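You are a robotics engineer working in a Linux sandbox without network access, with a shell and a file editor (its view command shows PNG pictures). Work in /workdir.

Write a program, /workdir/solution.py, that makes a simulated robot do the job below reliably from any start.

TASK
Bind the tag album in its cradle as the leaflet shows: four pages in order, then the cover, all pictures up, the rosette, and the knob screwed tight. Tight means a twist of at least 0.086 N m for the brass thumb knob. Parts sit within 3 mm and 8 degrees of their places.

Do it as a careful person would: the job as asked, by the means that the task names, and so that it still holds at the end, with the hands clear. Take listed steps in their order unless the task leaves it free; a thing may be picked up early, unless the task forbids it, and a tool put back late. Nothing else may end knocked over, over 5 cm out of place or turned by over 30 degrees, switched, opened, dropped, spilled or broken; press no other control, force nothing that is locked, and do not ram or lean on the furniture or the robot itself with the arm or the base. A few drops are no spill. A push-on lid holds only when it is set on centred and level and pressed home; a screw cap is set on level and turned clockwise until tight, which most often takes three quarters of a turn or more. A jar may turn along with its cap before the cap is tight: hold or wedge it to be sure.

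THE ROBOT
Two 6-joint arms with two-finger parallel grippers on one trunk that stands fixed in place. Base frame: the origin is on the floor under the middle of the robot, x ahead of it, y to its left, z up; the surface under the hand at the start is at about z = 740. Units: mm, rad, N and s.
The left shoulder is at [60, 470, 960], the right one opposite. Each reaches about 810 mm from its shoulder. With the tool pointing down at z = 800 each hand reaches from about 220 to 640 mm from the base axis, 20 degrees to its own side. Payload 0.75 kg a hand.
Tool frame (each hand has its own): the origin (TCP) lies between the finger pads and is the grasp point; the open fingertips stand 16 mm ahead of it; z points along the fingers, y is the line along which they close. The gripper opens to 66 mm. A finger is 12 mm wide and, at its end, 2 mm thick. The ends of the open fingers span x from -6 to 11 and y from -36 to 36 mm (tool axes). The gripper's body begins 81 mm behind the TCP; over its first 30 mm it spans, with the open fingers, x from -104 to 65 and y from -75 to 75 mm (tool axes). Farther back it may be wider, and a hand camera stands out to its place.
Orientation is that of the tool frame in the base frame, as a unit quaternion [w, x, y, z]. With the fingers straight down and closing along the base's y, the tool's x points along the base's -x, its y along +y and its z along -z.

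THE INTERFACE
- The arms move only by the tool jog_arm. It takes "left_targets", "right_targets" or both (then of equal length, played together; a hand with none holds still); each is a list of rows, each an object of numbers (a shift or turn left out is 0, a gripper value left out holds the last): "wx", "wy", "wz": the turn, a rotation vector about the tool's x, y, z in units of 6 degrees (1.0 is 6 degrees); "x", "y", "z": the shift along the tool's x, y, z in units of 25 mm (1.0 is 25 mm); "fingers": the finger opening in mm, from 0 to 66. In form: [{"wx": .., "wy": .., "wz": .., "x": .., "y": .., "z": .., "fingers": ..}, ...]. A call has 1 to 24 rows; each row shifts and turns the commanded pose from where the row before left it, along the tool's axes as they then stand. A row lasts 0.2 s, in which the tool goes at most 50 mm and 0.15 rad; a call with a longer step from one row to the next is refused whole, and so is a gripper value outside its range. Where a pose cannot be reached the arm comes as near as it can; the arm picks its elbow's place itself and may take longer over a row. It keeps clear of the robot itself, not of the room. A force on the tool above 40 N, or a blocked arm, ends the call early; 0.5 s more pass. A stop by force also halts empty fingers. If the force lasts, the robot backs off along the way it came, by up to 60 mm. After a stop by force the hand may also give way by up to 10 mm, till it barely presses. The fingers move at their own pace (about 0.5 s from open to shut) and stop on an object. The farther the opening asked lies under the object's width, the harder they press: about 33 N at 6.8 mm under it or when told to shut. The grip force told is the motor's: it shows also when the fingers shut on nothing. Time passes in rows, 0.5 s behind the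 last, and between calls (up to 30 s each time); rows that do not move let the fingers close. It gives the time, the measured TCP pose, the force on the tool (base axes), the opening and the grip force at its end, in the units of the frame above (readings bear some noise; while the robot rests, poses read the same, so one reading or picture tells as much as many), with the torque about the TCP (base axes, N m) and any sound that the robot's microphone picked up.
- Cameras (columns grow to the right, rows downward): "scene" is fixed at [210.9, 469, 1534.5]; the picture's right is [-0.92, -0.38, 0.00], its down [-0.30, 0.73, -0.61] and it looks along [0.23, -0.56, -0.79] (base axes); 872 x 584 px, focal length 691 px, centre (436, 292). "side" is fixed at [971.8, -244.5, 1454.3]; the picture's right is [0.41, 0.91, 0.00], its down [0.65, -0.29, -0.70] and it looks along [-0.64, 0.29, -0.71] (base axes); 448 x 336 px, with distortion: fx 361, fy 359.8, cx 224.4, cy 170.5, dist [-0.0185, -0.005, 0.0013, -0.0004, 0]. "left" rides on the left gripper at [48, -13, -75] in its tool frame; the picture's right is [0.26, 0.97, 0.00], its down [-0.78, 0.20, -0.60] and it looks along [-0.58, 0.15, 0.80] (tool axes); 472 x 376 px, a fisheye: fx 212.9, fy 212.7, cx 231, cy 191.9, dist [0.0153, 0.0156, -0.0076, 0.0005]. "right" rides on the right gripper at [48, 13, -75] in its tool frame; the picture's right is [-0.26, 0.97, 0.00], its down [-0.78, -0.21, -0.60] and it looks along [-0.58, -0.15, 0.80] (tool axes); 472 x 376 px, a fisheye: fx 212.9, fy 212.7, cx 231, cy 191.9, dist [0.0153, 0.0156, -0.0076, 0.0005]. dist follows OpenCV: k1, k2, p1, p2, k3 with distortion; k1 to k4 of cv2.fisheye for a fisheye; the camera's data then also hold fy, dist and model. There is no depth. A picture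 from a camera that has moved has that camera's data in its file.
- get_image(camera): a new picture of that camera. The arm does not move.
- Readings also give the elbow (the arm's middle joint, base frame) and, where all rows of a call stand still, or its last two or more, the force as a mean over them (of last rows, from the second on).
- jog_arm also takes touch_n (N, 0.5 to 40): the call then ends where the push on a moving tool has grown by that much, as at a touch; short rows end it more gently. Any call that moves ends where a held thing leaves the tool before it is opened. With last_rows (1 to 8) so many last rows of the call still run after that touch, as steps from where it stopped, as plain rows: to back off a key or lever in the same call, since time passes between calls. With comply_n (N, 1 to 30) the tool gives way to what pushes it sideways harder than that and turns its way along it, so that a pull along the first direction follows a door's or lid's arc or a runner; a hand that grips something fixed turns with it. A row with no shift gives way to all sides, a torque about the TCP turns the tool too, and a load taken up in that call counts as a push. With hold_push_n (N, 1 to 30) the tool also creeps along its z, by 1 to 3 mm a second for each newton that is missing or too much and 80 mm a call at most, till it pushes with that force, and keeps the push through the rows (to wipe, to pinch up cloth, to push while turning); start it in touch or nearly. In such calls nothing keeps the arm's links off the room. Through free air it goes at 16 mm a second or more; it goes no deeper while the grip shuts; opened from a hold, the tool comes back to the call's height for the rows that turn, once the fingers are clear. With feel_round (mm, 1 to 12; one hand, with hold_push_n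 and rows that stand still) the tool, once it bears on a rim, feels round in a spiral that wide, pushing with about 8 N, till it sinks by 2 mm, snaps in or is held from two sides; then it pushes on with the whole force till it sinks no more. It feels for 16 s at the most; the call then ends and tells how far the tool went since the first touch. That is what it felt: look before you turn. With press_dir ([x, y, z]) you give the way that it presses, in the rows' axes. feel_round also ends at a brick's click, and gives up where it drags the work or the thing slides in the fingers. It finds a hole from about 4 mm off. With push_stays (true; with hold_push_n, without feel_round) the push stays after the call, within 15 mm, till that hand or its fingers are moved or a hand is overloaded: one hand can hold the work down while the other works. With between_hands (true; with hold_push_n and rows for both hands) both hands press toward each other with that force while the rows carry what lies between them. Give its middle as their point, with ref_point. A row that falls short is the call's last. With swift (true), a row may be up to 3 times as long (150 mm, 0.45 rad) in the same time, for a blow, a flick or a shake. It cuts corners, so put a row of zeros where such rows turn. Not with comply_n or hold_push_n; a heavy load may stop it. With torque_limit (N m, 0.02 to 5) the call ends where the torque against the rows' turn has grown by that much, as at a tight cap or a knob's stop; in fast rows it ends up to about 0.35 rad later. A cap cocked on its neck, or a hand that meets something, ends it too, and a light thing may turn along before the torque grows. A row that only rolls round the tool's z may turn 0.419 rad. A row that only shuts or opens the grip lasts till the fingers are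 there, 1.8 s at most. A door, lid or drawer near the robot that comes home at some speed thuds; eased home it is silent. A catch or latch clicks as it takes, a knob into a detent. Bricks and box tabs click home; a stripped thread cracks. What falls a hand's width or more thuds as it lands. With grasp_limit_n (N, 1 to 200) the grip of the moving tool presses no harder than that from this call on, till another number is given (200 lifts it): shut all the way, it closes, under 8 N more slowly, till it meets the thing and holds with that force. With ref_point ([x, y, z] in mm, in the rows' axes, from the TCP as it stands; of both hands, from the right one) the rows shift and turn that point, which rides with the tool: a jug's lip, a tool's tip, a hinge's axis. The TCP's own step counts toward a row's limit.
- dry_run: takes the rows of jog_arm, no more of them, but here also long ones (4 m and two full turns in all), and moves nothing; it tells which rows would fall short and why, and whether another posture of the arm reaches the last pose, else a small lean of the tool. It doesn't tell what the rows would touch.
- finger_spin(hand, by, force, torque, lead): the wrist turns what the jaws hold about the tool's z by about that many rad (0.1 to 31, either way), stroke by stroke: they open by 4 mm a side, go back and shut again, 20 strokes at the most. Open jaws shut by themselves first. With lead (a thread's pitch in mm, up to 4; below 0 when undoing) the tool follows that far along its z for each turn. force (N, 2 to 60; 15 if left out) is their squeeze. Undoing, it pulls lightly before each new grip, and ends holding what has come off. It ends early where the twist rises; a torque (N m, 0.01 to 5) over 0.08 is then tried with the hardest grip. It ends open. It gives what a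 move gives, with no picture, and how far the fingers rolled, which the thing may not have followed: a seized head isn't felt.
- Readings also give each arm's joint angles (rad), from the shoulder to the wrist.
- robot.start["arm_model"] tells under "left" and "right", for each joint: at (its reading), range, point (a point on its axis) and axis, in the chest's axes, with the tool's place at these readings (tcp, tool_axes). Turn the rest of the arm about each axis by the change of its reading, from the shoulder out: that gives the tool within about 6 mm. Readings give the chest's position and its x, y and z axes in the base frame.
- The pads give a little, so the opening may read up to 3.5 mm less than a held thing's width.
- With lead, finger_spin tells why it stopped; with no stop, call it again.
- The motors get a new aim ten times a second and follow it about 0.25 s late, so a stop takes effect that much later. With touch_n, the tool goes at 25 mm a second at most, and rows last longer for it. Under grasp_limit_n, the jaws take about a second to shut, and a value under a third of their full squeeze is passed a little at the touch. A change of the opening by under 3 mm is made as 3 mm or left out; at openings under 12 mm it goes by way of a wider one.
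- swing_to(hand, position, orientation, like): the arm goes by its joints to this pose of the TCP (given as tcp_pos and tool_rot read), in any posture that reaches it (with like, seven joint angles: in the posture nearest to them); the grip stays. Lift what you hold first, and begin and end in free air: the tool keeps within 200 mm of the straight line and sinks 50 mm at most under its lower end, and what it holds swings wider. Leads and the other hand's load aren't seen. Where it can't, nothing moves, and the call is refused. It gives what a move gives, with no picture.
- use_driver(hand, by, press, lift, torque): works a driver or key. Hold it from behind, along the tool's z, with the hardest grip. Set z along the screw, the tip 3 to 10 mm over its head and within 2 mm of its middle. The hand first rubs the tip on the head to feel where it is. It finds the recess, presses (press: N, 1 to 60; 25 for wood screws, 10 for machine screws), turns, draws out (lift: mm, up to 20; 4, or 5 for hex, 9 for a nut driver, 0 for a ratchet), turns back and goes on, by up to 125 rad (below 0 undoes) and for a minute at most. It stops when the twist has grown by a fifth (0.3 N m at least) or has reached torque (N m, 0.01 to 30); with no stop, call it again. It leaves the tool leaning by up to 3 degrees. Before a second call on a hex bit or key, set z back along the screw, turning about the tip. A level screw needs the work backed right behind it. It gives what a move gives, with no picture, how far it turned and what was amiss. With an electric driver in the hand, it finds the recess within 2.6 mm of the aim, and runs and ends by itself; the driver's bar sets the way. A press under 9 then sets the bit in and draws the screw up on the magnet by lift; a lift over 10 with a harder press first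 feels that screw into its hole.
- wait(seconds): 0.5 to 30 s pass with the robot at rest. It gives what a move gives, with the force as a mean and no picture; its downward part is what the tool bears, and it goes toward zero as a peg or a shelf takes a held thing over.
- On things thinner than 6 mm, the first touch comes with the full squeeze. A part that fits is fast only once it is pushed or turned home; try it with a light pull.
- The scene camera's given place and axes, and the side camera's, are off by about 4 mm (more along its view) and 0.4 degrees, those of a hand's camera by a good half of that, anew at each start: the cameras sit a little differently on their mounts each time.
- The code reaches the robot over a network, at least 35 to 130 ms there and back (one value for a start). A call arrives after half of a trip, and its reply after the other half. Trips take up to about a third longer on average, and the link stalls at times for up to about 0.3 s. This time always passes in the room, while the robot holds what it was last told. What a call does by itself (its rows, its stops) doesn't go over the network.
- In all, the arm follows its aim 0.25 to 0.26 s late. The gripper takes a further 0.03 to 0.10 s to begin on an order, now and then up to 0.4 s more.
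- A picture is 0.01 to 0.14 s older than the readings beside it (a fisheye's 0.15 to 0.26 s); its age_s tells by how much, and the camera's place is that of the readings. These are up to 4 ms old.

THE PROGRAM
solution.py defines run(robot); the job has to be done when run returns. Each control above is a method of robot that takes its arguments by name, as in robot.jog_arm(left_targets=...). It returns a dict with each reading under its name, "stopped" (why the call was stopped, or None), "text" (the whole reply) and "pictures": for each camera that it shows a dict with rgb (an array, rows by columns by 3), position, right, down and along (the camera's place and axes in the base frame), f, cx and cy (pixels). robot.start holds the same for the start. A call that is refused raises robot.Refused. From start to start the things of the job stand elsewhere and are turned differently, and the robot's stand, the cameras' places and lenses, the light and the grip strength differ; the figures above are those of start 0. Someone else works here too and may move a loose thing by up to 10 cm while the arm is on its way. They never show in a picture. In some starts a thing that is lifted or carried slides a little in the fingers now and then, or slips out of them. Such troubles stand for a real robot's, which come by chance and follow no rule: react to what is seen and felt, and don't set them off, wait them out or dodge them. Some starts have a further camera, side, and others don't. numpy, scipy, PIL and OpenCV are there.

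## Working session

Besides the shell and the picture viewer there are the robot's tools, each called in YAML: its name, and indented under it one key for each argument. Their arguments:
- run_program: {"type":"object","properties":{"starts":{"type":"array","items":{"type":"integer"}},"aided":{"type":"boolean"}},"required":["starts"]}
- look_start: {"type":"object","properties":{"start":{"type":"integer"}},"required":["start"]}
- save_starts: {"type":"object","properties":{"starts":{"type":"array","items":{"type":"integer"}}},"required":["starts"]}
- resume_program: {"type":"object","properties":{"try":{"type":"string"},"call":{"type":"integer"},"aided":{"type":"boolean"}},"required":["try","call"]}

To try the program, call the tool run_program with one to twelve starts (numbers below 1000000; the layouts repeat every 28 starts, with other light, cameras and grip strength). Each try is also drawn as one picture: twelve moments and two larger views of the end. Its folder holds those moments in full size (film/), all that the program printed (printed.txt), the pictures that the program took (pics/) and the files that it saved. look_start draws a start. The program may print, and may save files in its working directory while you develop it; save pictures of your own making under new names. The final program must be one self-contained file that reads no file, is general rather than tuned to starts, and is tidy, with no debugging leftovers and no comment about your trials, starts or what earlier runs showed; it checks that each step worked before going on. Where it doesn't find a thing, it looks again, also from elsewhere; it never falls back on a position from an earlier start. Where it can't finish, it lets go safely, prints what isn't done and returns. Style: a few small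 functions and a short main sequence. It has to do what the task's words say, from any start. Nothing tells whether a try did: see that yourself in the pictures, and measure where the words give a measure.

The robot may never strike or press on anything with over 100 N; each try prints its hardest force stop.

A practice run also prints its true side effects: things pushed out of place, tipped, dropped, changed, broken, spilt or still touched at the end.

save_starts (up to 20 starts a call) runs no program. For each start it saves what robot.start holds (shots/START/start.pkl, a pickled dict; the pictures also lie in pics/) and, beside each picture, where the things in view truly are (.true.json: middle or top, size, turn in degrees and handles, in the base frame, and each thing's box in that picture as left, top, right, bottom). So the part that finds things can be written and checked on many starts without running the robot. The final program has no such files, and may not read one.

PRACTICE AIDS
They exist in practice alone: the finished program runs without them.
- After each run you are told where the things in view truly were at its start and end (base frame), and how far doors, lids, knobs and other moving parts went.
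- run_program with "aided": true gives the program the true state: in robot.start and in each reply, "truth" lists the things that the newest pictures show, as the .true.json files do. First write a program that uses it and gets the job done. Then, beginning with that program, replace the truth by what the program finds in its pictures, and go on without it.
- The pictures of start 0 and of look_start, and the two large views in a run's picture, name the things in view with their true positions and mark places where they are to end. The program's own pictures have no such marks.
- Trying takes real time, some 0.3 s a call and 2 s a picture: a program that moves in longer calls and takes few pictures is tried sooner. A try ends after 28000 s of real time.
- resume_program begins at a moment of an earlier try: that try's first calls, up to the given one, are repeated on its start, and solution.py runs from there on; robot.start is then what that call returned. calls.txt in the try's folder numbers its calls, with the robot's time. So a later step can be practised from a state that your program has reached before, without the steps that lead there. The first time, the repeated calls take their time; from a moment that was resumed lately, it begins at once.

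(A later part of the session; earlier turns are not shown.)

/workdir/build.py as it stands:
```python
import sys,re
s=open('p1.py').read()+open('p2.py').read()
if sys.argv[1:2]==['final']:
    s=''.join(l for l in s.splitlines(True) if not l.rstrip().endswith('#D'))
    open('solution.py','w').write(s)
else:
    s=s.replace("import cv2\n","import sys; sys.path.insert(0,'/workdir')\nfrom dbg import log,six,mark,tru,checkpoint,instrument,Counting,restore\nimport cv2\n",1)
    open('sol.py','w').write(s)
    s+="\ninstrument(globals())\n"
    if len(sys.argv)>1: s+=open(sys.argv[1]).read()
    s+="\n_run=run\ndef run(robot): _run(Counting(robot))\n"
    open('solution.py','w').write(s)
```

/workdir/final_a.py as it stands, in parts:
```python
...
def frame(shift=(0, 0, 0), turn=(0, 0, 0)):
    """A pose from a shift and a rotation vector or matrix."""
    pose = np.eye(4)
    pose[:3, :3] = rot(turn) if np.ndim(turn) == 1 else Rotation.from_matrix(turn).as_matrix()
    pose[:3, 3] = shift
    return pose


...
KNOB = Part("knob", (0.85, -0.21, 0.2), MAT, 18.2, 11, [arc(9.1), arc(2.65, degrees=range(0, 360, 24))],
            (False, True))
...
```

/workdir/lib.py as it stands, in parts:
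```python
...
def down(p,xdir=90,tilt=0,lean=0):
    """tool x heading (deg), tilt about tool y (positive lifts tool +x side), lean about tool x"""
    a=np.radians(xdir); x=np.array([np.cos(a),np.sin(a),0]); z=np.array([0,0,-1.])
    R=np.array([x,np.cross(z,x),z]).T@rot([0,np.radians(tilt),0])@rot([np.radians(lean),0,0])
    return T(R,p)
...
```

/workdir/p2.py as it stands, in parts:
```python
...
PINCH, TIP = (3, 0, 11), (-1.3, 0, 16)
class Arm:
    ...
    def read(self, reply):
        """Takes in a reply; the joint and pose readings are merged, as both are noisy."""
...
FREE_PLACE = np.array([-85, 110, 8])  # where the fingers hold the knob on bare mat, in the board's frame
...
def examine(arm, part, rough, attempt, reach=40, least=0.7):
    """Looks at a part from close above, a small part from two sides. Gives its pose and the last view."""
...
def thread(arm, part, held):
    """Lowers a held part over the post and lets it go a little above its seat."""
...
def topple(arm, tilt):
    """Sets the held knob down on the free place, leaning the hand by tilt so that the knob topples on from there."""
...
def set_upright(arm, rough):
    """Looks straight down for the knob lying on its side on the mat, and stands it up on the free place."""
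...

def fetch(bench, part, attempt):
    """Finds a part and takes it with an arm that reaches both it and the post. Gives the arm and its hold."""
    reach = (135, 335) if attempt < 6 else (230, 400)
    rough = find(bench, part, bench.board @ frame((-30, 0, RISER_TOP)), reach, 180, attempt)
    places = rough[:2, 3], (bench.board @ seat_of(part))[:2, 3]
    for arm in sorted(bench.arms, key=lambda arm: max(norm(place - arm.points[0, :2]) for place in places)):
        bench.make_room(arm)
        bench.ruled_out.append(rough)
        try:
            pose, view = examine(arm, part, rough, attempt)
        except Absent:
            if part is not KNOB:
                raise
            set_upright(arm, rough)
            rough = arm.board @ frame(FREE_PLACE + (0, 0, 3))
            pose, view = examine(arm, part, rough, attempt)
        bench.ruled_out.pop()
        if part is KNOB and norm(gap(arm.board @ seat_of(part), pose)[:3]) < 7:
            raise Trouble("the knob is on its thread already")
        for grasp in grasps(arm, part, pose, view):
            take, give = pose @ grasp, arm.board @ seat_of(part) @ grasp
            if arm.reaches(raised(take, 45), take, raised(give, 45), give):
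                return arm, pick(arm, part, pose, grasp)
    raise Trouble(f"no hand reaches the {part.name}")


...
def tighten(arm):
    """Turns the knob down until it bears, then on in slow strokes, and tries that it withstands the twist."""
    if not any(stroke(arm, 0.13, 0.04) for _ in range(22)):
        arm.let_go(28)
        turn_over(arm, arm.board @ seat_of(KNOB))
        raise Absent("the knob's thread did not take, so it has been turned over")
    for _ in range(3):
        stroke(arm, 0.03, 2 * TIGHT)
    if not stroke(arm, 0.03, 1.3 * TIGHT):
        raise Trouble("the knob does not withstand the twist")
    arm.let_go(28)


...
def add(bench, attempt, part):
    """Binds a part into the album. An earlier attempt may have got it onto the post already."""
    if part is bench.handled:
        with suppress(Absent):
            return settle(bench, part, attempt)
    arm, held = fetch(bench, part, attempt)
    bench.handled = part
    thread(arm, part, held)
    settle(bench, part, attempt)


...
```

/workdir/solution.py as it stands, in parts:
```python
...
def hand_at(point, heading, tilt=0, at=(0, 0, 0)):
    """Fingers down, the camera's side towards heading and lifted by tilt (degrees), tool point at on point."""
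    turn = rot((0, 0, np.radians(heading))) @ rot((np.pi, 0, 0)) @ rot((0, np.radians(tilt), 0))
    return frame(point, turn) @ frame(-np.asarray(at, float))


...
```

run_program:
  starts: [22,23,27,29,38,42,26,45,24,25,21,28]
  aided: true

```text
start 22: the program ran to its end; ended at 755 s after 675 calls; force stops 0; side effects: none; picture: runs/035_start22/film.png
truly, at the start (base frame, mm): pink tag page middle [439.0, -155.0, 759.0], turned -90.0 degrees; green tag page middle [614.0, 225.0, 759.0], turned -90.0 degrees; blue tag page middle [574.0, -155.0, 759.0], turned -90.0 degrees; yellow tag page middle [414.0, 225.0, 759.0], turned -90.0 degrees; album front cover middle [514.0, 225.0, 759.0], turned -90.0 degrees; rosette washer middle [444.0, -25.0, 759.0], turned -90.0 degrees; brass thumb knob middle [428.0, 89.0, 753.0], turned 139.0 degrees; album project board middle [514.0, 35.0, 762.0], turned -90.0 degrees; album back cover middle [544.0, 35.0, 774.0], turned -90.0 degrees
truly, at the end (base frame, mm): pink tag page middle [449.0, 26.0, 764.0], turned -94.0 degrees; green tag page middle [449.0, 26.0, 767.0], turned -94.0 degrees; blue tag page middle [448.0, 25.0, 769.0], turned -94.0 degrees; yellow tag page middle [448.0, 25.0, 772.0], turned -94.0 degrees; album front cover middle [448.0, 25.0, 774.0], turned -94.0 degrees; rosette washer middle [452.0, 69.0, 777.0], turned 104.0 degrees; brass thumb knob middle [452.0, 69.0, 788.0], turned -39.0 degrees
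Trouble: the knob's thread did not take, so it has been turned over

start 23: the program ran to its end; ended at 711 s after 627 calls; force stops 0; side effects: none; picture: runs/035_start23/film.png
truly, at the start (base frame, mm): pink tag page middle [439.0, -205.0, 759.0], turned -90.0 degrees; green tag page middle [614.0, 175.0, 759.0], turned -90.0 degrees; blue tag page middle [574.0, -205.0, 759.0], turned -90.0 degrees; yellow tag page middle [414.0, 175.0, 759.0], turned -90.0 degrees; album front cover middle [514.0, 175.0, 759.0], turned -90.0 degrees; rosette washer middle [444.0, -75.0, 759.0], turned -90.0 degrees; brass thumb knob middle [465.0, 68.0, 753.0], turned 126.0 degrees; album project board middle [514.0, -15.0, 762.0], turned -90.0 degrees; album back cover middle [544.0, -15.0, 774.0], turned -90.0 degrees
truly, at the end (base frame, mm): pink tag page middle [430.0, 20.0, 764.0], turned -96.0 degrees; green tag page middle [430.0, 20.0, 767.0], turned -96.0 degrees; blue tag page middle [430.0, 20.0, 769.0], turned -96.0 degrees; yellow tag page middle [430.0, 20.0, 772.0], turned -96.0 degrees; album front cover middle [431.0, 20.0, 774.0], turned -96.0 degrees; rosette washer middle [435.0, 64.0, 777.0], turned 123.0 degrees; brass thumb knob middle [435.0, 64.0, 788.0], turned -74.0 degrees; album back cover middle [430.0, 20.0, 774.0], turned -96.0 degrees
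Trouble: the knob's thread did not take, so it has been turned over

start 27: the program ran to its end; ended at 733 s after 609 calls; force stops 0; side effects: none; picture: runs/035_start27/film.png
truly, at the start (base frame, mm): pink tag page middle [389.0, -255.0, 759.0], turned -90.0 degrees; green tag page middle [564.0, 125.0, 759.0], turned -90.0 degrees; blue tag page middle [524.0, -255.0, 759.0], turned -90.0 degrees; yellow tag page middle [364.0, 125.0, 759.0], turned -90.0 degrees; album front cover middle [464.0, 125.0, 759.0], turned -90.0 degrees; rosette washer middle [394.0, -125.0, 759.0], turned -90.0 degrees; brass thumb knob middle [450.0, 42.0, 753.0], turned 9.0 degrees; album project board middle [464.0, -65.0, 762.0], turned -90.0 degrees; album back cover middle [494.0, -65.0, 774.0], turned -90.0 degrees
truly, at the end (base frame, mm): pink tag page middle [433.0, 12.0, 764.0], turned -92.0 degrees; green tag page middle [433.0, 12.0, 767.0], turned -92.0 degrees; blue tag page middle [433.0, 12.0, 769.0], turned -92.0 degrees; yellow tag page middle [433.0, 12.0, 772.0], turned -92.0 degrees; album front cover middle [433.0, 12.0, 774.0], turned -92.0 degrees; rosette washer middle [435.0, 56.0, 777.0], turned 158.0 degrees; brass thumb knob middle [435.0, 56.0, 788.0], turned 143.0 degrees
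Trouble: the knob's thread did not take, so it has been turned over

start 29: the program ran to its end; ended at 728 s after 633 calls; force stops 0; side effects: none; picture: runs/035_start29/film.png
truly, at the start (base frame, mm): pink tag page middle [389.0, -305.0, 759.0], turned -90.0 degrees; green tag page middle [564.0, 75.0, 759.0], turned -90.0 degrees; blue tag page middle [524.0, -305.0, 759.0], turned -90.0 degrees; yellow tag page middle [364.0, 75.0, 759.0], turned -90.0 degrees; album front cover middle [464.0, 75.0, 759.0], turned -90.0 degrees; rosette washer middle [394.0, -175.0, 759.0], turned -90.0 degrees; brass thumb knob middle [367.0, -71.0, 753.0], turned -21.0 degrees; album project board middle [464.0, -115.0, 762.0], turned -90.0 degrees; album back cover middle [494.0, -115.0, 774.0], turned -90.0 degrees
truly, at the end (base frame, mm): pink tag page middle [433.0, 19.0, 764.0], turned -90.0 degrees; green tag page middle [433.0, 19.0, 767.0], turned -90.0 degrees; blue tag page middle [433.0, 19.0, 769.0], turned -90.0 degrees; yellow tag page middle [433.0, 19.0, 772.0], turned -90.0 degrees; album front cover middle [433.0, 20.0, 774.0], turned -91.0 degrees; rosette washer middle [433.0, 63.0, 777.0], turned 105.0 degrees; brass thumb knob middle [434.0, 64.0, 788.0], turned 106.0 degrees; album back cover middle [433.0, 20.0, 774.0], turned -91.0 degrees
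Trouble: the knob's thread did not take, so it has been turned over

start 38: the program ran to its end; ended at 672 s after 575 calls; force stops 0; side effects: none; picture: runs/035_start38/film.png
truly, at the start (base frame, mm): pink tag page middle [339.0, -155.0, 759.0], turned -90.0 degrees; green tag page middle [514.0, 225.0, 759.0], turned -90.0 degrees; blue tag page middle [474.0, -155.0, 759.0], turned -90.0 degrees; yellow tag page middle [314.0, 225.0, 759.0], turned -90.0 degrees; album front cover middle [414.0, 225.0, 759.0], turned -90.0 degrees; rosette washer middle [344.0, -25.0, 759.0], turned -90.0 degrees; brass thumb knob middle [331.0, 20.0, 753.0], turned 150.0 degrees; album back cover middle [444.0, 35.0, 774.0], turned -90.0 degrees; album project board middle [414.0, 35.0, 762.0], turned -90.0 degrees; album leaflet middle [733.0, -64.0, 873.0], turned -89.0 degrees
truly, at the end (base frame, mm): album front cover middle [444.0, 35.0, 774.0], turned -90.0 degrees; rosette washer middle [445.0, 78.0, 777.0], turned 109.0 degrees; brass thumb knob middle [444.0, 79.0, 788.0], turned -43.0 degrees; album back cover middle [444.0, 35.0, 774.0], turned -91.0 degrees; album project board middle [414.0, 35.0, 762.0], turned -90.0 degrees
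Trouble: the knob's thread did not take, so it has been turned over

start 42: the program ran to its end; ended at 742 s after 608 calls; force stops 0; side effects: none; picture: runs/035_start42/film.png
truly, at the start (base frame, mm): pink tag page middle [439.0, -155.0, 759.0], turned -90.0 degrees; green tag page middle [614.0, 225.0, 759.0], turned -90.0 degrees; blue tag page middle [574.0, -155.0, 759.0], turned -90.0 degrees; yellow tag page middle [414.0, 225.0, 759.0], turned -90.0 degrees; album front cover middle [514.0, 225.0, 759.0], turned -90.0 degrees; rosette washer middle [444.0, -25.0, 759.0], turned -90.0 degrees; brass thumb knob middle [526.0, 124.0, 753.0], turned 138.0 degrees; album back cover middle [544.0, 35.0, 774.0], turned -90.0 degrees; album project board middle [514.0, 35.0, 762.0], turned -90.0 degrees
truly, at the end (base frame, mm): pink tag page middle [427.0, 22.0, 764.0], turned -95.0 degrees; green tag page middle [427.0, 22.0, 767.0], turned -95.0 degrees; blue tag page middle [427.0, 22.0, 769.0], turned -95.0 degrees; yellow tag page middle [427.0, 22.0, 772.0], turned -95.0 degrees; album front cover middle [427.0, 22.0, 774.0], turned -95.0 degrees; rosette washer middle [430.0, 66.0, 777.0], turned -158.0 degrees; brass thumb knob middle [351.0, 136.0, 753.0], turned -149.0 degrees
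Trouble: the knob is not where it was expected
Trouble: the knob's thread did not take, so it has been turned over
Trouble: the mat's grain is not in view

start 26: the program ran to its end; ended at 516 s after 452 calls; force stops 0; side effects: none; picture: runs/035_start26/film.png
truly, at the start (base frame, mm): pink tag page middle [389.0, -255.0, 759.0], turned -90.0 degrees; green tag page middle [564.0, 125.0, 759.0], turned -90.0 degrees; blue tag page middle [524.0, -255.0, 759.0], turned -90.0 degrees; yellow tag page middle [364.0, 125.0, 759.0], turned -90.0 degrees; album front cover middle [464.0, 125.0, 759.0], turned -90.0 degrees; rosette washer middle [394.0, -125.0, 759.0], turned -90.0 degrees; brass thumb knob middle [432.0, -105.0, 753.0], turned -116.0 degrees; album project board middle [464.0, -65.0, 762.0], turned -90.0 degrees; album back cover middle [494.0, -65.0, 774.0], turned -90.0 degrees
truly, at the end (base frame, mm): pink tag page middle [427.0, 29.0, 764.0], turned -90.0 degrees; green tag page middle [427.0, 28.0, 767.0], turned -90.0 degrees; blue tag page middle [427.0, 28.0, 769.0], turned -90.0 degrees; yellow tag page middle [427.0, 29.0, 772.0], turned -91.0 degrees; album front cover middle [427.0, 29.0, 774.0], turned -91.0 degrees; rosette washer middle [427.0, 73.0, 777.0], turned -90.0 degrees; brass thumb knob middle [427.0, 72.0, 788.0], turned -117.0 degrees; album back cover middle [427.0, 28.0, 774.0], turned -91.0 degrees

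start 45: the program ran to its end; ended at 536 s after 451 calls; force stops 0; side effects: none; picture: runs/035_start45/film.png
truly, at the start (base frame, mm): pink tag page middle [339.0, -155.0, 759.0], turned -90.0 degrees; green tag page middle [514.0, 225.0, 759.0], turned -90.0 degrees; blue tag page middle [474.0, -155.0, 759.0], turned -90.0 degrees; yellow tag page middle [314.0, 225.0, 759.0], turned -90.0 degrees; album front cover middle [414.0, 225.0, 759.0], turned -90.0 degrees; rosette washer middle [344.0, -25.0, 759.0], turned -90.0 degrees; brass thumb knob middle [387.0, 54.0, 753.0], turned 45.0 degrees; album back cover middle [444.0, 35.0, 774.0], turned -90.0 degrees; album project board middle [414.0, 35.0, 762.0], turned -90.0 degrees
truly, at the end (base frame, mm): pink tag page middle [428.0, 13.0, 764.0], turned -91.0 degrees; green tag page middle [428.0, 13.0, 767.0], turned -91.0 degrees; blue tag page middle [428.0, 13.0, 769.0], turned -91.0 degrees; yellow tag page middle [428.0, 13.0, 772.0], turned -91.0 degrees; album front cover middle [428.0, 13.0, 774.0], turned -91.0 degrees; rosette washer middle [428.0, 58.0, 777.0], turned -91.0 degrees; brass thumb knob middle [428.0, 57.0, 788.0], turned 42.0 degrees

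start 24: the program ran to its end; ended at 542 s after 448 calls; force stops 0; side effects: none; picture: runs/035_start24/film.png
truly, at the start (base frame, mm): pink tag page middle [339.0, -255.0, 759.0], turned -90.0 degrees; green tag page middle [514.0, 125.0, 759.0], turned -90.0 degrees; blue tag page middle [474.0, -255.0, 759.0], turned -90.0 degrees; yellow tag page middle [314.0, 125.0, 759.0], turned -90.0 degrees; album front cover middle [414.0, 125.0, 759.0], turned -90.0 degrees; rosette washer middle [344.0, -125.0, 759.0], turned -90.0 degrees; brass thumb knob middle [391.0, -90.0, 753.0], turned -54.0 degrees; album back cover middle [444.0, -65.0, 774.0], turned -90.0 degrees; album project board middle [414.0, -65.0, 762.0], turned -90.0 degrees; album leaflet middle [721.0, -32.0, 873.0], turned -82.0 degrees
truly, at the end (base frame, mm): pink tag page middle [438.0, 22.0, 764.0], turned -90.0 degrees; green tag page middle [438.0, 22.0, 767.0], turned -90.0 degrees; blue tag page middle [438.0, 22.0, 769.0], turned -90.0 degrees; yellow tag page middle [438.0, 22.0, 772.0], turned -91.0 degrees; album front cover middle [439.0, 22.0, 774.0], turned -90.0 degrees; rosette washer middle [438.0, 66.0, 777.0], turned -90.0 degrees; brass thumb knob middle [438.0, 66.0, 788.0], turned -55.0 degrees

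start 25: the program ran to its end; ended at 524 s after 461 calls; force stops 0; side effects: none; picture: runs/035_start25/film.png
truly, at the start (base frame, mm): pink tag page middle [389.0, -155.0, 759.0], turned -90.0 degrees; green tag page middle [564.0, 225.0, 759.0], turned -90.0 degrees; blue tag page middle [524.0, -155.0, 759.0], turned -90.0 degrees; yellow tag page middle [364.0, 225.0, 759.0], turned -90.0 degrees; album front cover middle [464.0, 225.0, 759.0], turned -90.0 degrees; rosette washer middle [394.0, -25.0, 759.0], turned -90.0 degrees; brass thumb knob middle [427.0, 35.0, 753.0], turned 99.0 degrees; album back cover middle [494.0, 35.0, 774.0], turned -90.0 degrees; album project board middle [464.0, 35.0, 762.0], turned -90.0 degrees
truly, at the end (base frame, mm): pink tag page middle [431.0, 21.0, 764.0], turned -92.0 degrees; green tag page middle [431.0, 21.0, 767.0], turned -92.0 degrees; blue tag page middle [431.0, 21.0, 769.0], turned -92.0 degrees; yellow tag page middle [431.0, 21.0, 772.0], turned -92.0 degrees; album front cover middle [431.0, 21.0, 774.0], turned -92.0 degrees; rosette washer middle [433.0, 65.0, 777.0], turned -93.0 degrees; brass thumb knob middle [433.0, 65.0, 788.0], turned 98.0 degrees

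start 21: the program ran to its end; ended at 565 s after 507 calls; force stops 0; side effects: none; picture: runs/035_start21/film.png
truly, at the start (base frame, mm): pink tag page middle [389.0, -205.0, 759.0], turned -90.0 degrees; green tag page middle [564.0, 175.0, 759.0], turned -90.0 degrees; blue tag page middle [524.0, -205.0, 759.0], turned -90.0 degrees; yellow tag page middle [364.0, 175.0, 759.0], turned -90.0 degrees; album front cover middle [464.0, 175.0, 759.0], turned -90.0 degrees; rosette washer middle [394.0, -75.0, 759.0], turned -90.0 degrees; brass thumb knob middle [431.0, 42.0, 753.0], turned -144.0 degrees; album back cover middle [494.0, -15.0, 774.0], turned -90.0 degrees; album project board middle [464.0, -15.0, 762.0], turned -90.0 degrees
truly, at the end (base frame, mm): pink tag page middle [438.0, 18.0, 764.0], turned -91.0 degrees; green tag page middle [438.0, 18.0, 767.0], turned -91.0 degrees; blue tag page middle [438.0, 18.0, 769.0], turned -92.0 degrees; yellow tag page middle [437.0, 18.0, 772.0], turned -92.0 degrees; album front cover middle [438.0, 18.0, 774.0], turned -91.0 degrees; rosette washer middle [439.0, 63.0, 777.0], turned -92.0 degrees; brass thumb knob middle [439.0, 62.0, 788.0], turned -144.0 degrees

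start 28: the program ran to its end; ended at 496 s after 431 calls; force stops 0; side effects: none; picture: runs/035_start28/film.png
truly, at the start (base frame, mm): pink tag page middle [389.0, -205.0, 759.0], turned -90.0 degrees; green tag page middle [564.0, 175.0, 759.0], turned -90.0 degrees; blue tag page middle [524.0, -205.0, 759.0], turned -90.0 degrees; yellow tag page middle [364.0, 175.0, 759.0], turned -90.0 degrees; album front cover middle [464.0, 175.0, 759.0], turned -90.0 degrees; rosette washer middle [394.0, -75.0, 759.0], turned -90.0 degrees; brass thumb knob middle [431.0, 32.0, 753.0], turned -152.0 degrees; album back cover middle [494.0, -15.0, 774.0], turned -90.0 degrees; album project board middle [464.0, -15.0, 762.0], turned -90.0 degrees
truly, at the end (base frame, mm): pink tag page middle [434.0, 19.0, 764.0], turned -92.0 degrees; green tag page middle [434.0, 19.0, 767.0], turned -92.0 degrees; blue tag page middle [434.0, 19.0, 769.0], turned -92.0 degrees; yellow tag page middle [434.0, 19.0, 772.0], turned -91.0 degrees; album front cover middle [433.0, 19.0, 774.0], turned -92.0 degrees; rosette washer middle [435.0, 63.0, 777.0], turned -91.0 degrees; brass thumb knob middle [435.0, 63.0, 788.0], turned -152.0 degrees
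```

```bash
cd /workdir; for s in 22 23 27 29 38 42 26 45 24 25 21 28; do echo == $s; grep -E "TROUBLE|=====|STROKE|GAVE|DONE|MISSED|toppled|regrip|on post|crowding|grip |lying|!!" runs/035_start$s/log.txt | awk '/===== knob/{f=1} f' | cut -c1-70 | sed "s/^ *//" | tr '\n' '|'; echo; done; echo; awk '/regrip/{n++} n>=2' runs/035_start42/log.txt | grep -v "   move" | cut -c1-170; grep -c MISSED runs/035_*/log.txt | tr '\n' ' '
```

```text
== 22
===== knob|crowding [((20, 0), 0.3), ((20, -30), 0.33), ((20, 30), 0.33), ((2|grip 17.50 15.20 [ 0.8 -0.5 -1.2] depth -2.33|on post [-1.5  0.3 -0.2]|STROKE [450.0, 70.0, 783.0] 180|grip 18.00 16.00 [-0.9  1.7 -2.7] depth -31.74|toppled|regrip [-0.2  0.  -0.3] 18.00|toppled|TROUBLE the knob's thread did not take, so it has been turned over|crowding [((20, 0), 0.3), ((20, -30), 0.33), ((20, 30), 0.33), ((2|grip 18.00 17.90 [ 1.   0.5 -0. ] depth -2.33|on post [0.7 0.2 4.8]|STROKE [452.0, 69.0, 788.0] 0|DONE|
== 23
===== knob|crowding [((20, 0), 0.3), ((20, -30), 0.33), ((20, 30), 0.33), ((2|grip 18.30 15.80 [ 0.5  0.1 -0.7] depth -2.33|on post [-0.3  0.3 -2.5]|STROKE [434.0, 65.0, 783.0] 180|grip 17.70 15.40 [ 0.1 -0.6  0.1] depth -31.74|toppled|regrip [-0.6 -0.4 -0.9] 18.00|toppled|TROUBLE the knob's thread did not take, so it has been turned over|crowding [((20, 0), 0.3), ((20, -30), 0.33), ((20, 30), 0.35), ((2|grip 18.00 16.40 [ 0.6 -0.5 -0.5] depth -2.33|on post [ 0.2 -0.1  4.6]|STROKE [435.0, 64.0, 788.0] 0|DONE|
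== 27
===== knob|crowding [((20, 0), 0.3), ((20, -30), 0.33), ((20, 30), 0.33), ((2|grip 18.20 16.30 [ 1.2 -1.2 -0.5] depth -2.35|on post [-0.9  0.4 -0.3]|STROKE [433.0, 57.0, 783.0] 180|grip 17.70 16.00 [ 1.3 -0.2  1.1] depth -31.74|toppled|regrip [ 0.2 -0.1 -1.3] 18.20|toppled|TROUBLE the knob's thread did not take, so it has been turned over|crowding [((20, 0), 0.3), ((20, -30), 0.33), ((20, 30), 0.33), ((2|grip 18.20 15.70 [0.2 0.2 0.7] depth -2.33|on post [0.1 0.2 2.4]|STROKE [435.0, 56.0, 788.0] 0|DONE|
== 29
===== knob|crowding [((20, 0), 0.3), ((20, -30), 0.33), ((20, 30), 0.33), ((2|grip 17.80 16.20 [-1.1 -0.  -0.9] depth -2.61|on post [-0.3  0.3 -1.1]|STROKE [433.0, 64.0, 783.0] 180|grip 17.80 16.20 [-0.6  0.3 -1. ] depth -31.74|toppled|regrip [-0.4 -0.2 -0.2] 18.10|toppled|TROUBLE the knob's thread did not take, so it has been turned over|crowding [((20, 0), 0.3), ((20, -30), 0.33), ((20, 30), 0.33), ((2|grip 18.10 15.90 [ 0.3 -0.8  0.8] depth -3.06|on post [-0.4  0.   4.2]|STROKE [434.0, 64.0, 788.0] 0|DONE|
== 38
===== knob|crowding [((20, 0), 0.3), ((20, -30), 0.33), ((20, 30), 0.33), ((2|grip 17.80 18.60 [ 0.6 -0.9 -0.3] depth -2.78|on post [-0.5  0.6 -1.6]|STROKE [443.0, 79.0, 783.0] 180|grip 17.40 19.20 [-0.   0.  -1.3] depth -31.74|toppled|regrip [0.1 0.6 0.5] 17.80|toppled|TROUBLE the knob's thread did not take, so it has been turned over|crowding [((20, 0), 0.3), ((20, -30), 0.33), ((20, 30), 0.33), ((2|grip 18.10 15.60 [ 0.  -0.7 -1.1] depth -2.33|on post [ 0.7 -0.   5.5]|STROKE [444.0, 79.0, 788.0] 0|DONE|
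== 42
===== knob|TROUBLE the knob is not where it was expected|crowding [((20, 0), 0.3), ((20, -30), 0.33), ((20, 30), 0.33), ((2|grip 17.60 16.20 [ 0.  -0.9 -0.9] depth -2.33|on post [-0.6 -0.1  1. ]|STROKE [431.0, 66.0, 783.0] 179|grip 17.40 16.50 [ 0.2 -0.8 -0.7] depth -31.74|toppled|regrip [-0.1 -0.3 -0.3] 18.20|toppled|TROUBLE the knob's thread did not take, so it has been turned over|TROUBLE the mat's grain is not in view|on post [-1.3  0.3 -3.8]|STROKE [351.0, 136.0, 753.0] 0|DONE|
== 26
===== knob|crowding [((2, -90), 0.58), ((35, 30), 0.64), ((20, 30), 0.73), ((|grip 17.70 15.60 [-1.   0.7 -1.4] depth -3.35|on post [-0.4 -0.   3.9]|STROKE [427.0, 72.0, 788.0] 0|DONE|
== 45
===== knob|crowding [((2, -90), 0.63), ((20, -90), 1.19), ((35, 30), 1.54), (|grip 17.90 16.30 [-0.9 -0.6  0.1] depth -3.35|on post [ 0.5 -0.2  4.4]|STROKE [428.0, 57.0, 788.0] 0|DONE|
== 24
===== knob|crowding [((2, -90), 1.58), ((35, 30), 2.0), ((20, -90), 2.06), ((|grip 18.10 15.00 [-1.   1.3 -4.2] depth -3.42|MISSED|on post [0.2 0.4 5. ]|STROKE [438.0, 66.0, 788.0] 0|DONE|
== 25
===== knob|crowding [((20, 30), 0.63), ((20, -90), 0.65), ((2, -90), 0.69), (|grip 18.00 15.00 [-1.2  0.  -0.6] depth -3.35|on post [-0.9  0.3  4.5]|STROKE [433.0, 65.0, 788.0] 0|DONE|
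== 21
===== knob|crowding [((20, 30), 0.39), ((20, -120), 0.43), ((35, 30), 0.48), |grip 18.00 17.60 [-0.4  0.1 -0.6] depth -2.33|on post [ 0.5 -0.5  4.6]|STROKE [439.0, 62.0, 788.0] 0|DONE|
== 28
===== knob|crowding [((35, 30), 0.61), ((20, 30), 0.7), ((2, -90), 0.7), ((2,|grip 17.80 15.50 [ 0.4  0.8 -1.7] depth -3.36|on post [0.8 0.  4.5]|STROKE [435.0, 63.0, 788.0] 0|DONE|

  regrip [-0.1 -0.3 -0.3] 18.20
        T ('thumb kno', [352.0, 140.0, 757.0], 175.0, 90)
    sink | [ 1.  -1.7 17.1] [ 0.5 -1.  12.6] [ 0.4 -0.9 12.1] [ 0.3 -0.8  9.9] [ 0.5 -0.7  6.2] [-0.1  0.4  3.7] [-0.8  1.3 -0.5] lag 1.86
  toppled
        T ('thumb kno', [351.0, 136.0, 753.0], -149.0, 0)
TROUBLE the knob's thread did not take, so it has been turned over
    grain v83 tiles 264 miss 0.08 [ 0.2 -0.  -0.4  0.1 -0.1  0. ]
    measure knob v83 first 0 best 0.40 [-5.2  6.4  0.   0.   0.  -0. ]
    grain v84 tiles 237 miss 0.09 [-0.1  0.6  0.1  0.1  0.  -0.1]
    measure knob v84 first 0 best 0.37 [-3.6 -0.7  0.   0.  -0.   0. ]
  survey left
  find knob 0.36 [-91. -56.  12.   0.   0.   0.]
  survey right
  find knob 0.42 [ -93. -159.   12.    0.    0.    0.]
  survey left
  find knob 0.35 [-90. -55.  12.   0.   0.   0.]
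  survey right
  find knob 0.36 [-108. -223.   12.    0.    0.    0.]
  survey scene
  find knob 0.43 [-116. -220.   12.    0.    0.    0.]
  survey side
  find knob 0.24 [  39. -122.   12.    0.    0.    0.]
TROUBLE the mat's grain is not in view
  survey side
  find front cover 0.72 [-7.7  5.7 27.8  0.   0.   0.7]
    grain v90 tiles 285 miss 0.07 [-0.2 -0.9  0.  -0.   0.   0.2]
    measure knob v90 first 0 best 0.51 [ 0.9 -1.4  0.   0.   0.  -0. ]
    grain v91 tiles 244 miss 0.06 [ 0.   0.4 -0.1  0.  -0.  -0. ]
    measure knob v91 first 0 best 0.40 [-1.1 -0.4  0.   0.  -0.  -0. ]
    crossing [-1.3 44.3 37. ]
  on post [-1.3  0.3 -3.8]
        T ('thumb kno', [351.0, 136.0, 753.0], -149.0, 0)
STROKE [351.0, 136.0, 753.0] 0
DONE
runs/035_start21/log.txt:3 runs/035_start22/log.txt:1 runs/035_start23/log.txt:1 runs/035_start24/log.txt:1 runs/035_start25/log.txt:0 runs/035_start26/log.txt:0 runs/035_start27/log.txt:0 runs/035_start28/log.txt:0 runs/035_start29/log.txt:0 runs/035_start38/log.txt:0 runs/035_start42/log.txt:0 runs/035_start45/log.txt:0 
```

```bash
cd /workdir; awk '/===== knob/{f=1} f' runs/035_start42/log.txt | grep -E "find knob|TROUBLE|measure knob" | head -8 | cut -c1-120
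python3 - <<'E'
s=open('p2.py').read()
s=s.replace('''    bench.handled = part
    thread(''','''    bench.handled, bench.ruled_out = part, []
    thread(''')
s=s.replace('''def fetch(bench, part, attempt):''','''def inspect(arm, part, rough, attempt):
    """Examines a loose part. A knob that has fallen on its side is stood up first."""
    try:
        return examine(arm, part, rough, attempt)
    except Absent:
        if part is not KNOB:
            raise
    set_upright(arm, rough)
    return examine(arm, part, arm.board @ frame(FREE_PLACE + (0, 0, 3)), attempt)


def fetch(bench, part, attempt):''')
a=s.index("        try:\n            pose, view = examine(arm, part, rough, attempt)\n        except Absent:"); b=s.index("        bench.ruled_out.pop()")
s=s[:a]+"        pose, view = inspect(arm, part, rough, attempt)\n"+s[b:]
s=s.replace('def inspect(','def examine_loose(').replace('= inspect(','= examine_loose(')
s=s.replace('''    """Turns the knob down until it bears, then on in slow strokes, and tries that it withstands the twist."""
''','''    """Turns the knob down until it bears, then on in slow strokes, and tries that it withstands the twist.

    A knob that never comes to bear is upside down.
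    """
''')
s=s.replace('''then with a new grip on''','''then with a new grip''')
open('p2.py','w').write(s)
E
python3 build.py final; awk 'length>120' solution.py; python3 -c "import solution; print('ok')"; diff final_a.py solution.py; cp solution.py final_b.py
```

```text
  find knob 0.42 [-116. -220.   12.    0.    0.    0.]
  find knob 0.68 [-89. 108.  12.   0.   0.   0.]
    measure knob v68 first 0 best 0.98 [14.9 -1.3  0.  -0.  -0.   0. ]
    measure knob v69 first 0 best 0.47 [  9.4 -12.8 -10.3  -0.    0.    0. ]
TROUBLE the knob is not where it was expected
  find knob 0.69 [-115.   51.   12.    0.    0.    0.]
    measure knob v71 first 0 best 0.98 [15.5  0.4  0.   0.  -0.  -0. ]
    measure knob v72 first 0 best 1.00 [-0.1  0.1  0.   0.  -0.   0. ]
ok
24,27d23
< class Hopeless(Trouble):
<     """Doing the step again would not help."""
< 
< 
99a96
> CRADLE = np.array([36, 66, 36])  # how far it extends along each axis
370a368,382
> def lying_knob(view, guess):
>     """The pose, with x along its axis, of the knob on its side: a brass patch of its size in the plane of guess."""
>     reach, size, fringe = 45, 0.5, 2
>     tones, _ = view.tones(guess, (-reach, reach, -reach, reach), size, 1)
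>     warm = np.uint8(tones[..., 0] > 0.35)
>     for patch in cv2.findContours(warm, cv2.RETR_EXTERNAL, cv2.CHAIN_APPROX_NONE)[0]:
>         centre, sides, angle = cv2.minAreaRect(patch)
>         excess = np.sort(sides) * size - fringe - (KNOB.thickness, KNOB.width)
>         purpleness = np.median(tones[..., 1][cv2.fillPoly(0 * warm, [patch], 1) > 0])
>         if abs(excess).max() < 2.2 and purpleness < KNOB.colour[1] / 2:
>             x, y = np.multiply(centre, size) - reach
>             return guess @ frame((x, y, 0), (0, 0, np.radians(angle + 90 * np.argmin(sides))))
>     raise Absent("the knob is not where it was expected")
> 
> 
662a675
> FREE_PLACE = np.array([-85, 110, 8])  # where the fingers hold the knob on bare mat, in the board's frame
820a834,840
> def intrusion(hand, opening):
>     """How deep the fingers' flanks reach into the cradle's space, with the hand's pose in the board's frame."""
>     flanks = [(x + slope * up, side * (opening / 2 + 3 + 0.46 * up), 16 - up)
>               for x, slope in ((-6, -0.33), (3, 0), (11, 0.21)) for side in (-1, 1) for up in range(0, 46, 3)]
>     return max(0, (CRADLE - abs(apply(hand, flanks))).min(1).max())
> 
> 
822c842,845
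<     """Poses of the hand on a part, in the part's frame; first those with bare mat under both fingers."""
---
>     """Poses of the hand on a part, in the part's frame; first those with the fingers clear and over bare mat."""
>     def grasp(tilt, turn):
>         return hand_at((0, 0, -min(part.thickness / 2, 2.5)), arm.heading + turn, tilt, PINCH)
> 
827c850,851
<         return max(2 - sum(bare), 0.3) + abs(turn) / 900 + abs(tilt - best_tilt) / 100
---
>         depth = intrusion(inv(arm.board) @ pose @ grasp(tilt, turn), part.width + 16) if part is KNOB else 0
>         return max(2 - sum(bare), 0.3) + depth / 10 + abs(turn) / 900 + abs(tilt - best_tilt) / 100
833c857
<     return [hand_at((0, 0, -min(part.thickness / 2, 2.5)), arm.heading + turn, tilt, PINCH) for tilt, turn in options]
---
>     return [grasp(*option) for option in options]
919a944,997
> def topple(arm, tilt):
>     """Sets the held knob down on the free place, leaning the hand by tilt so that the knob topples on from there."""
>     goal = arm.board @ hand_at(FREE_PLACE, arm.heading, tilt, PINCH)
>     arm.travel(raised(goal, 22))
>     arm.sink(goal, 3, 5)
>     arm.jog([arm.at_ease()] * 5, 28)
> 
> 
> def stand_up(arm, grasp):
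>     """Takes the knob, which lies on its side between the open fingers, and stands it on one of its faces."""
>     arm.sink(grasp, 3, 5)
>     arm.shut(18)
>     if abs(arm.opening - KNOB.width) > 3:
>         raise Trouble("the fingers missed the knob")
>     topple(arm, -40)
>     arm.let_go(28)
> 
> 
> def turn_over(arm, pose):
>     """Takes the knob from pose and turns it over on the mat, by way of its side."""
>     pick(arm, KNOB, pose, hand_at((0, 0, -2.5), arm.heading, FAR_TILT, PINCH))
>     topple(arm, -40)
>     grasp = arm.board @ hand_at(FREE_PLACE, arm.heading, TILT, PINCH)
>     arm.move(raised(grasp, 8))
>     stand_up(arm, grasp)
> 
> 
> def set_upright(arm, rough):
>     """Looks straight down for the knob lying on its side on the mat, and stands it up on the free place."""
>     place = frame((*apply(inv(arm.board), rough[:3, 3])[:2], KNOB.width / 2))
>     for _ in range(2):
>         arm.travel(arm.board @ hand_at(place[:3, 3] + (0, 0, 135), arm.heading, TILT, arm.mount[:3, 3]), 66)
>         view = arm.look_at_board()
>         place = inv(arm.board) @ lying_knob(view, arm.board @ place)
>     options = [place @ hand_at((0, 0, -1), heading, tilt, PINCH) for tilt in (TILT, 5) for heading in (0, 180)]
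>     for option in sorted(options, key=lambda option: intrusion(option, 34)):
>         grasp = arm.board @ option
>         if arm.reaches(raised(grasp, 60), grasp):
>             arm.travel(raised(grasp, 22), 34)
>             return stand_up(arm, grasp)
>     raise Trouble("no hand reaches the knob")
> 
> 
> def examine_loose(arm, part, rough, attempt):
>     """Examines a loose part. A knob that has fallen on its side is stood up first."""
>     try:
>         return examine(arm, part, rough, attempt)
>     except Absent:
>         if part is not KNOB:
>             raise
>     set_upright(arm, rough)
>     return examine(arm, part, arm.board @ frame(FREE_PLACE + (0, 0, 3)), attempt)
> 
> 
928c1006
<         pose, view = examine(arm, part, rough, attempt)
---
>         pose, view = examine_loose(arm, part, rough, attempt)
967,969c1045,1052
<     """Turns the knob down until it bears, then on in slow strokes, and tries that it withstands the twist."""
<     if not any(stroke(arm, 0.13, 0.04) for _ in range(30)):
<         raise Hopeless("the knob turns without bearing")
---
>     """Turns the knob down until it bears, then on in slow strokes, and tries that it withstands the twist.
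> 
>     A knob that never comes to bear is upside down.
>     """
>     if not any(stroke(arm, 0.13, 0.04) for _ in range(22)):
>         arm.let_go(28)
>         turn_over(arm, arm.board @ seat_of(KNOB))
>         raise Absent("the knob's thread did not take, so it has been turned over")
998c1081
<     bench.handled = part
---
>     bench.handled, bench.ruled_out = part, []
1034,1035d1116
<             if isinstance(trouble, Hopeless):
<                 break
```

```bash
cd /workdir; python3 - <<'E'
s=open('p2.py').read()
s=s.replace('''def topple(arm, tilt):
    """Sets the held knob down on the free place, leaning the hand by tilt so that the knob topples on from there."""
    goal = arm.board @ hand_at(FREE_PLACE, arm.heading, tilt, PINCH)''','''def topple(arm):
    """Sets the held knob down on the free place with the hand leaning far back, so that it tips a quarter turn."""
    goal = arm.board @ hand_at(FREE_PLACE, arm.heading, -40, PINCH)''')
s=s.replace('topple(arm, -40)','topple(arm)')
open('p2.py','w').write(s)
E
python3 build.py final; awk 'length>120' solution.py; python3 -c "import solution; print('ok')"; grep -n -E "#D|[^.]log\(|tru\(|open\(|dbg|Hopeless" solution.py; cp solution.py final_b.py
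```

```text
ok
```

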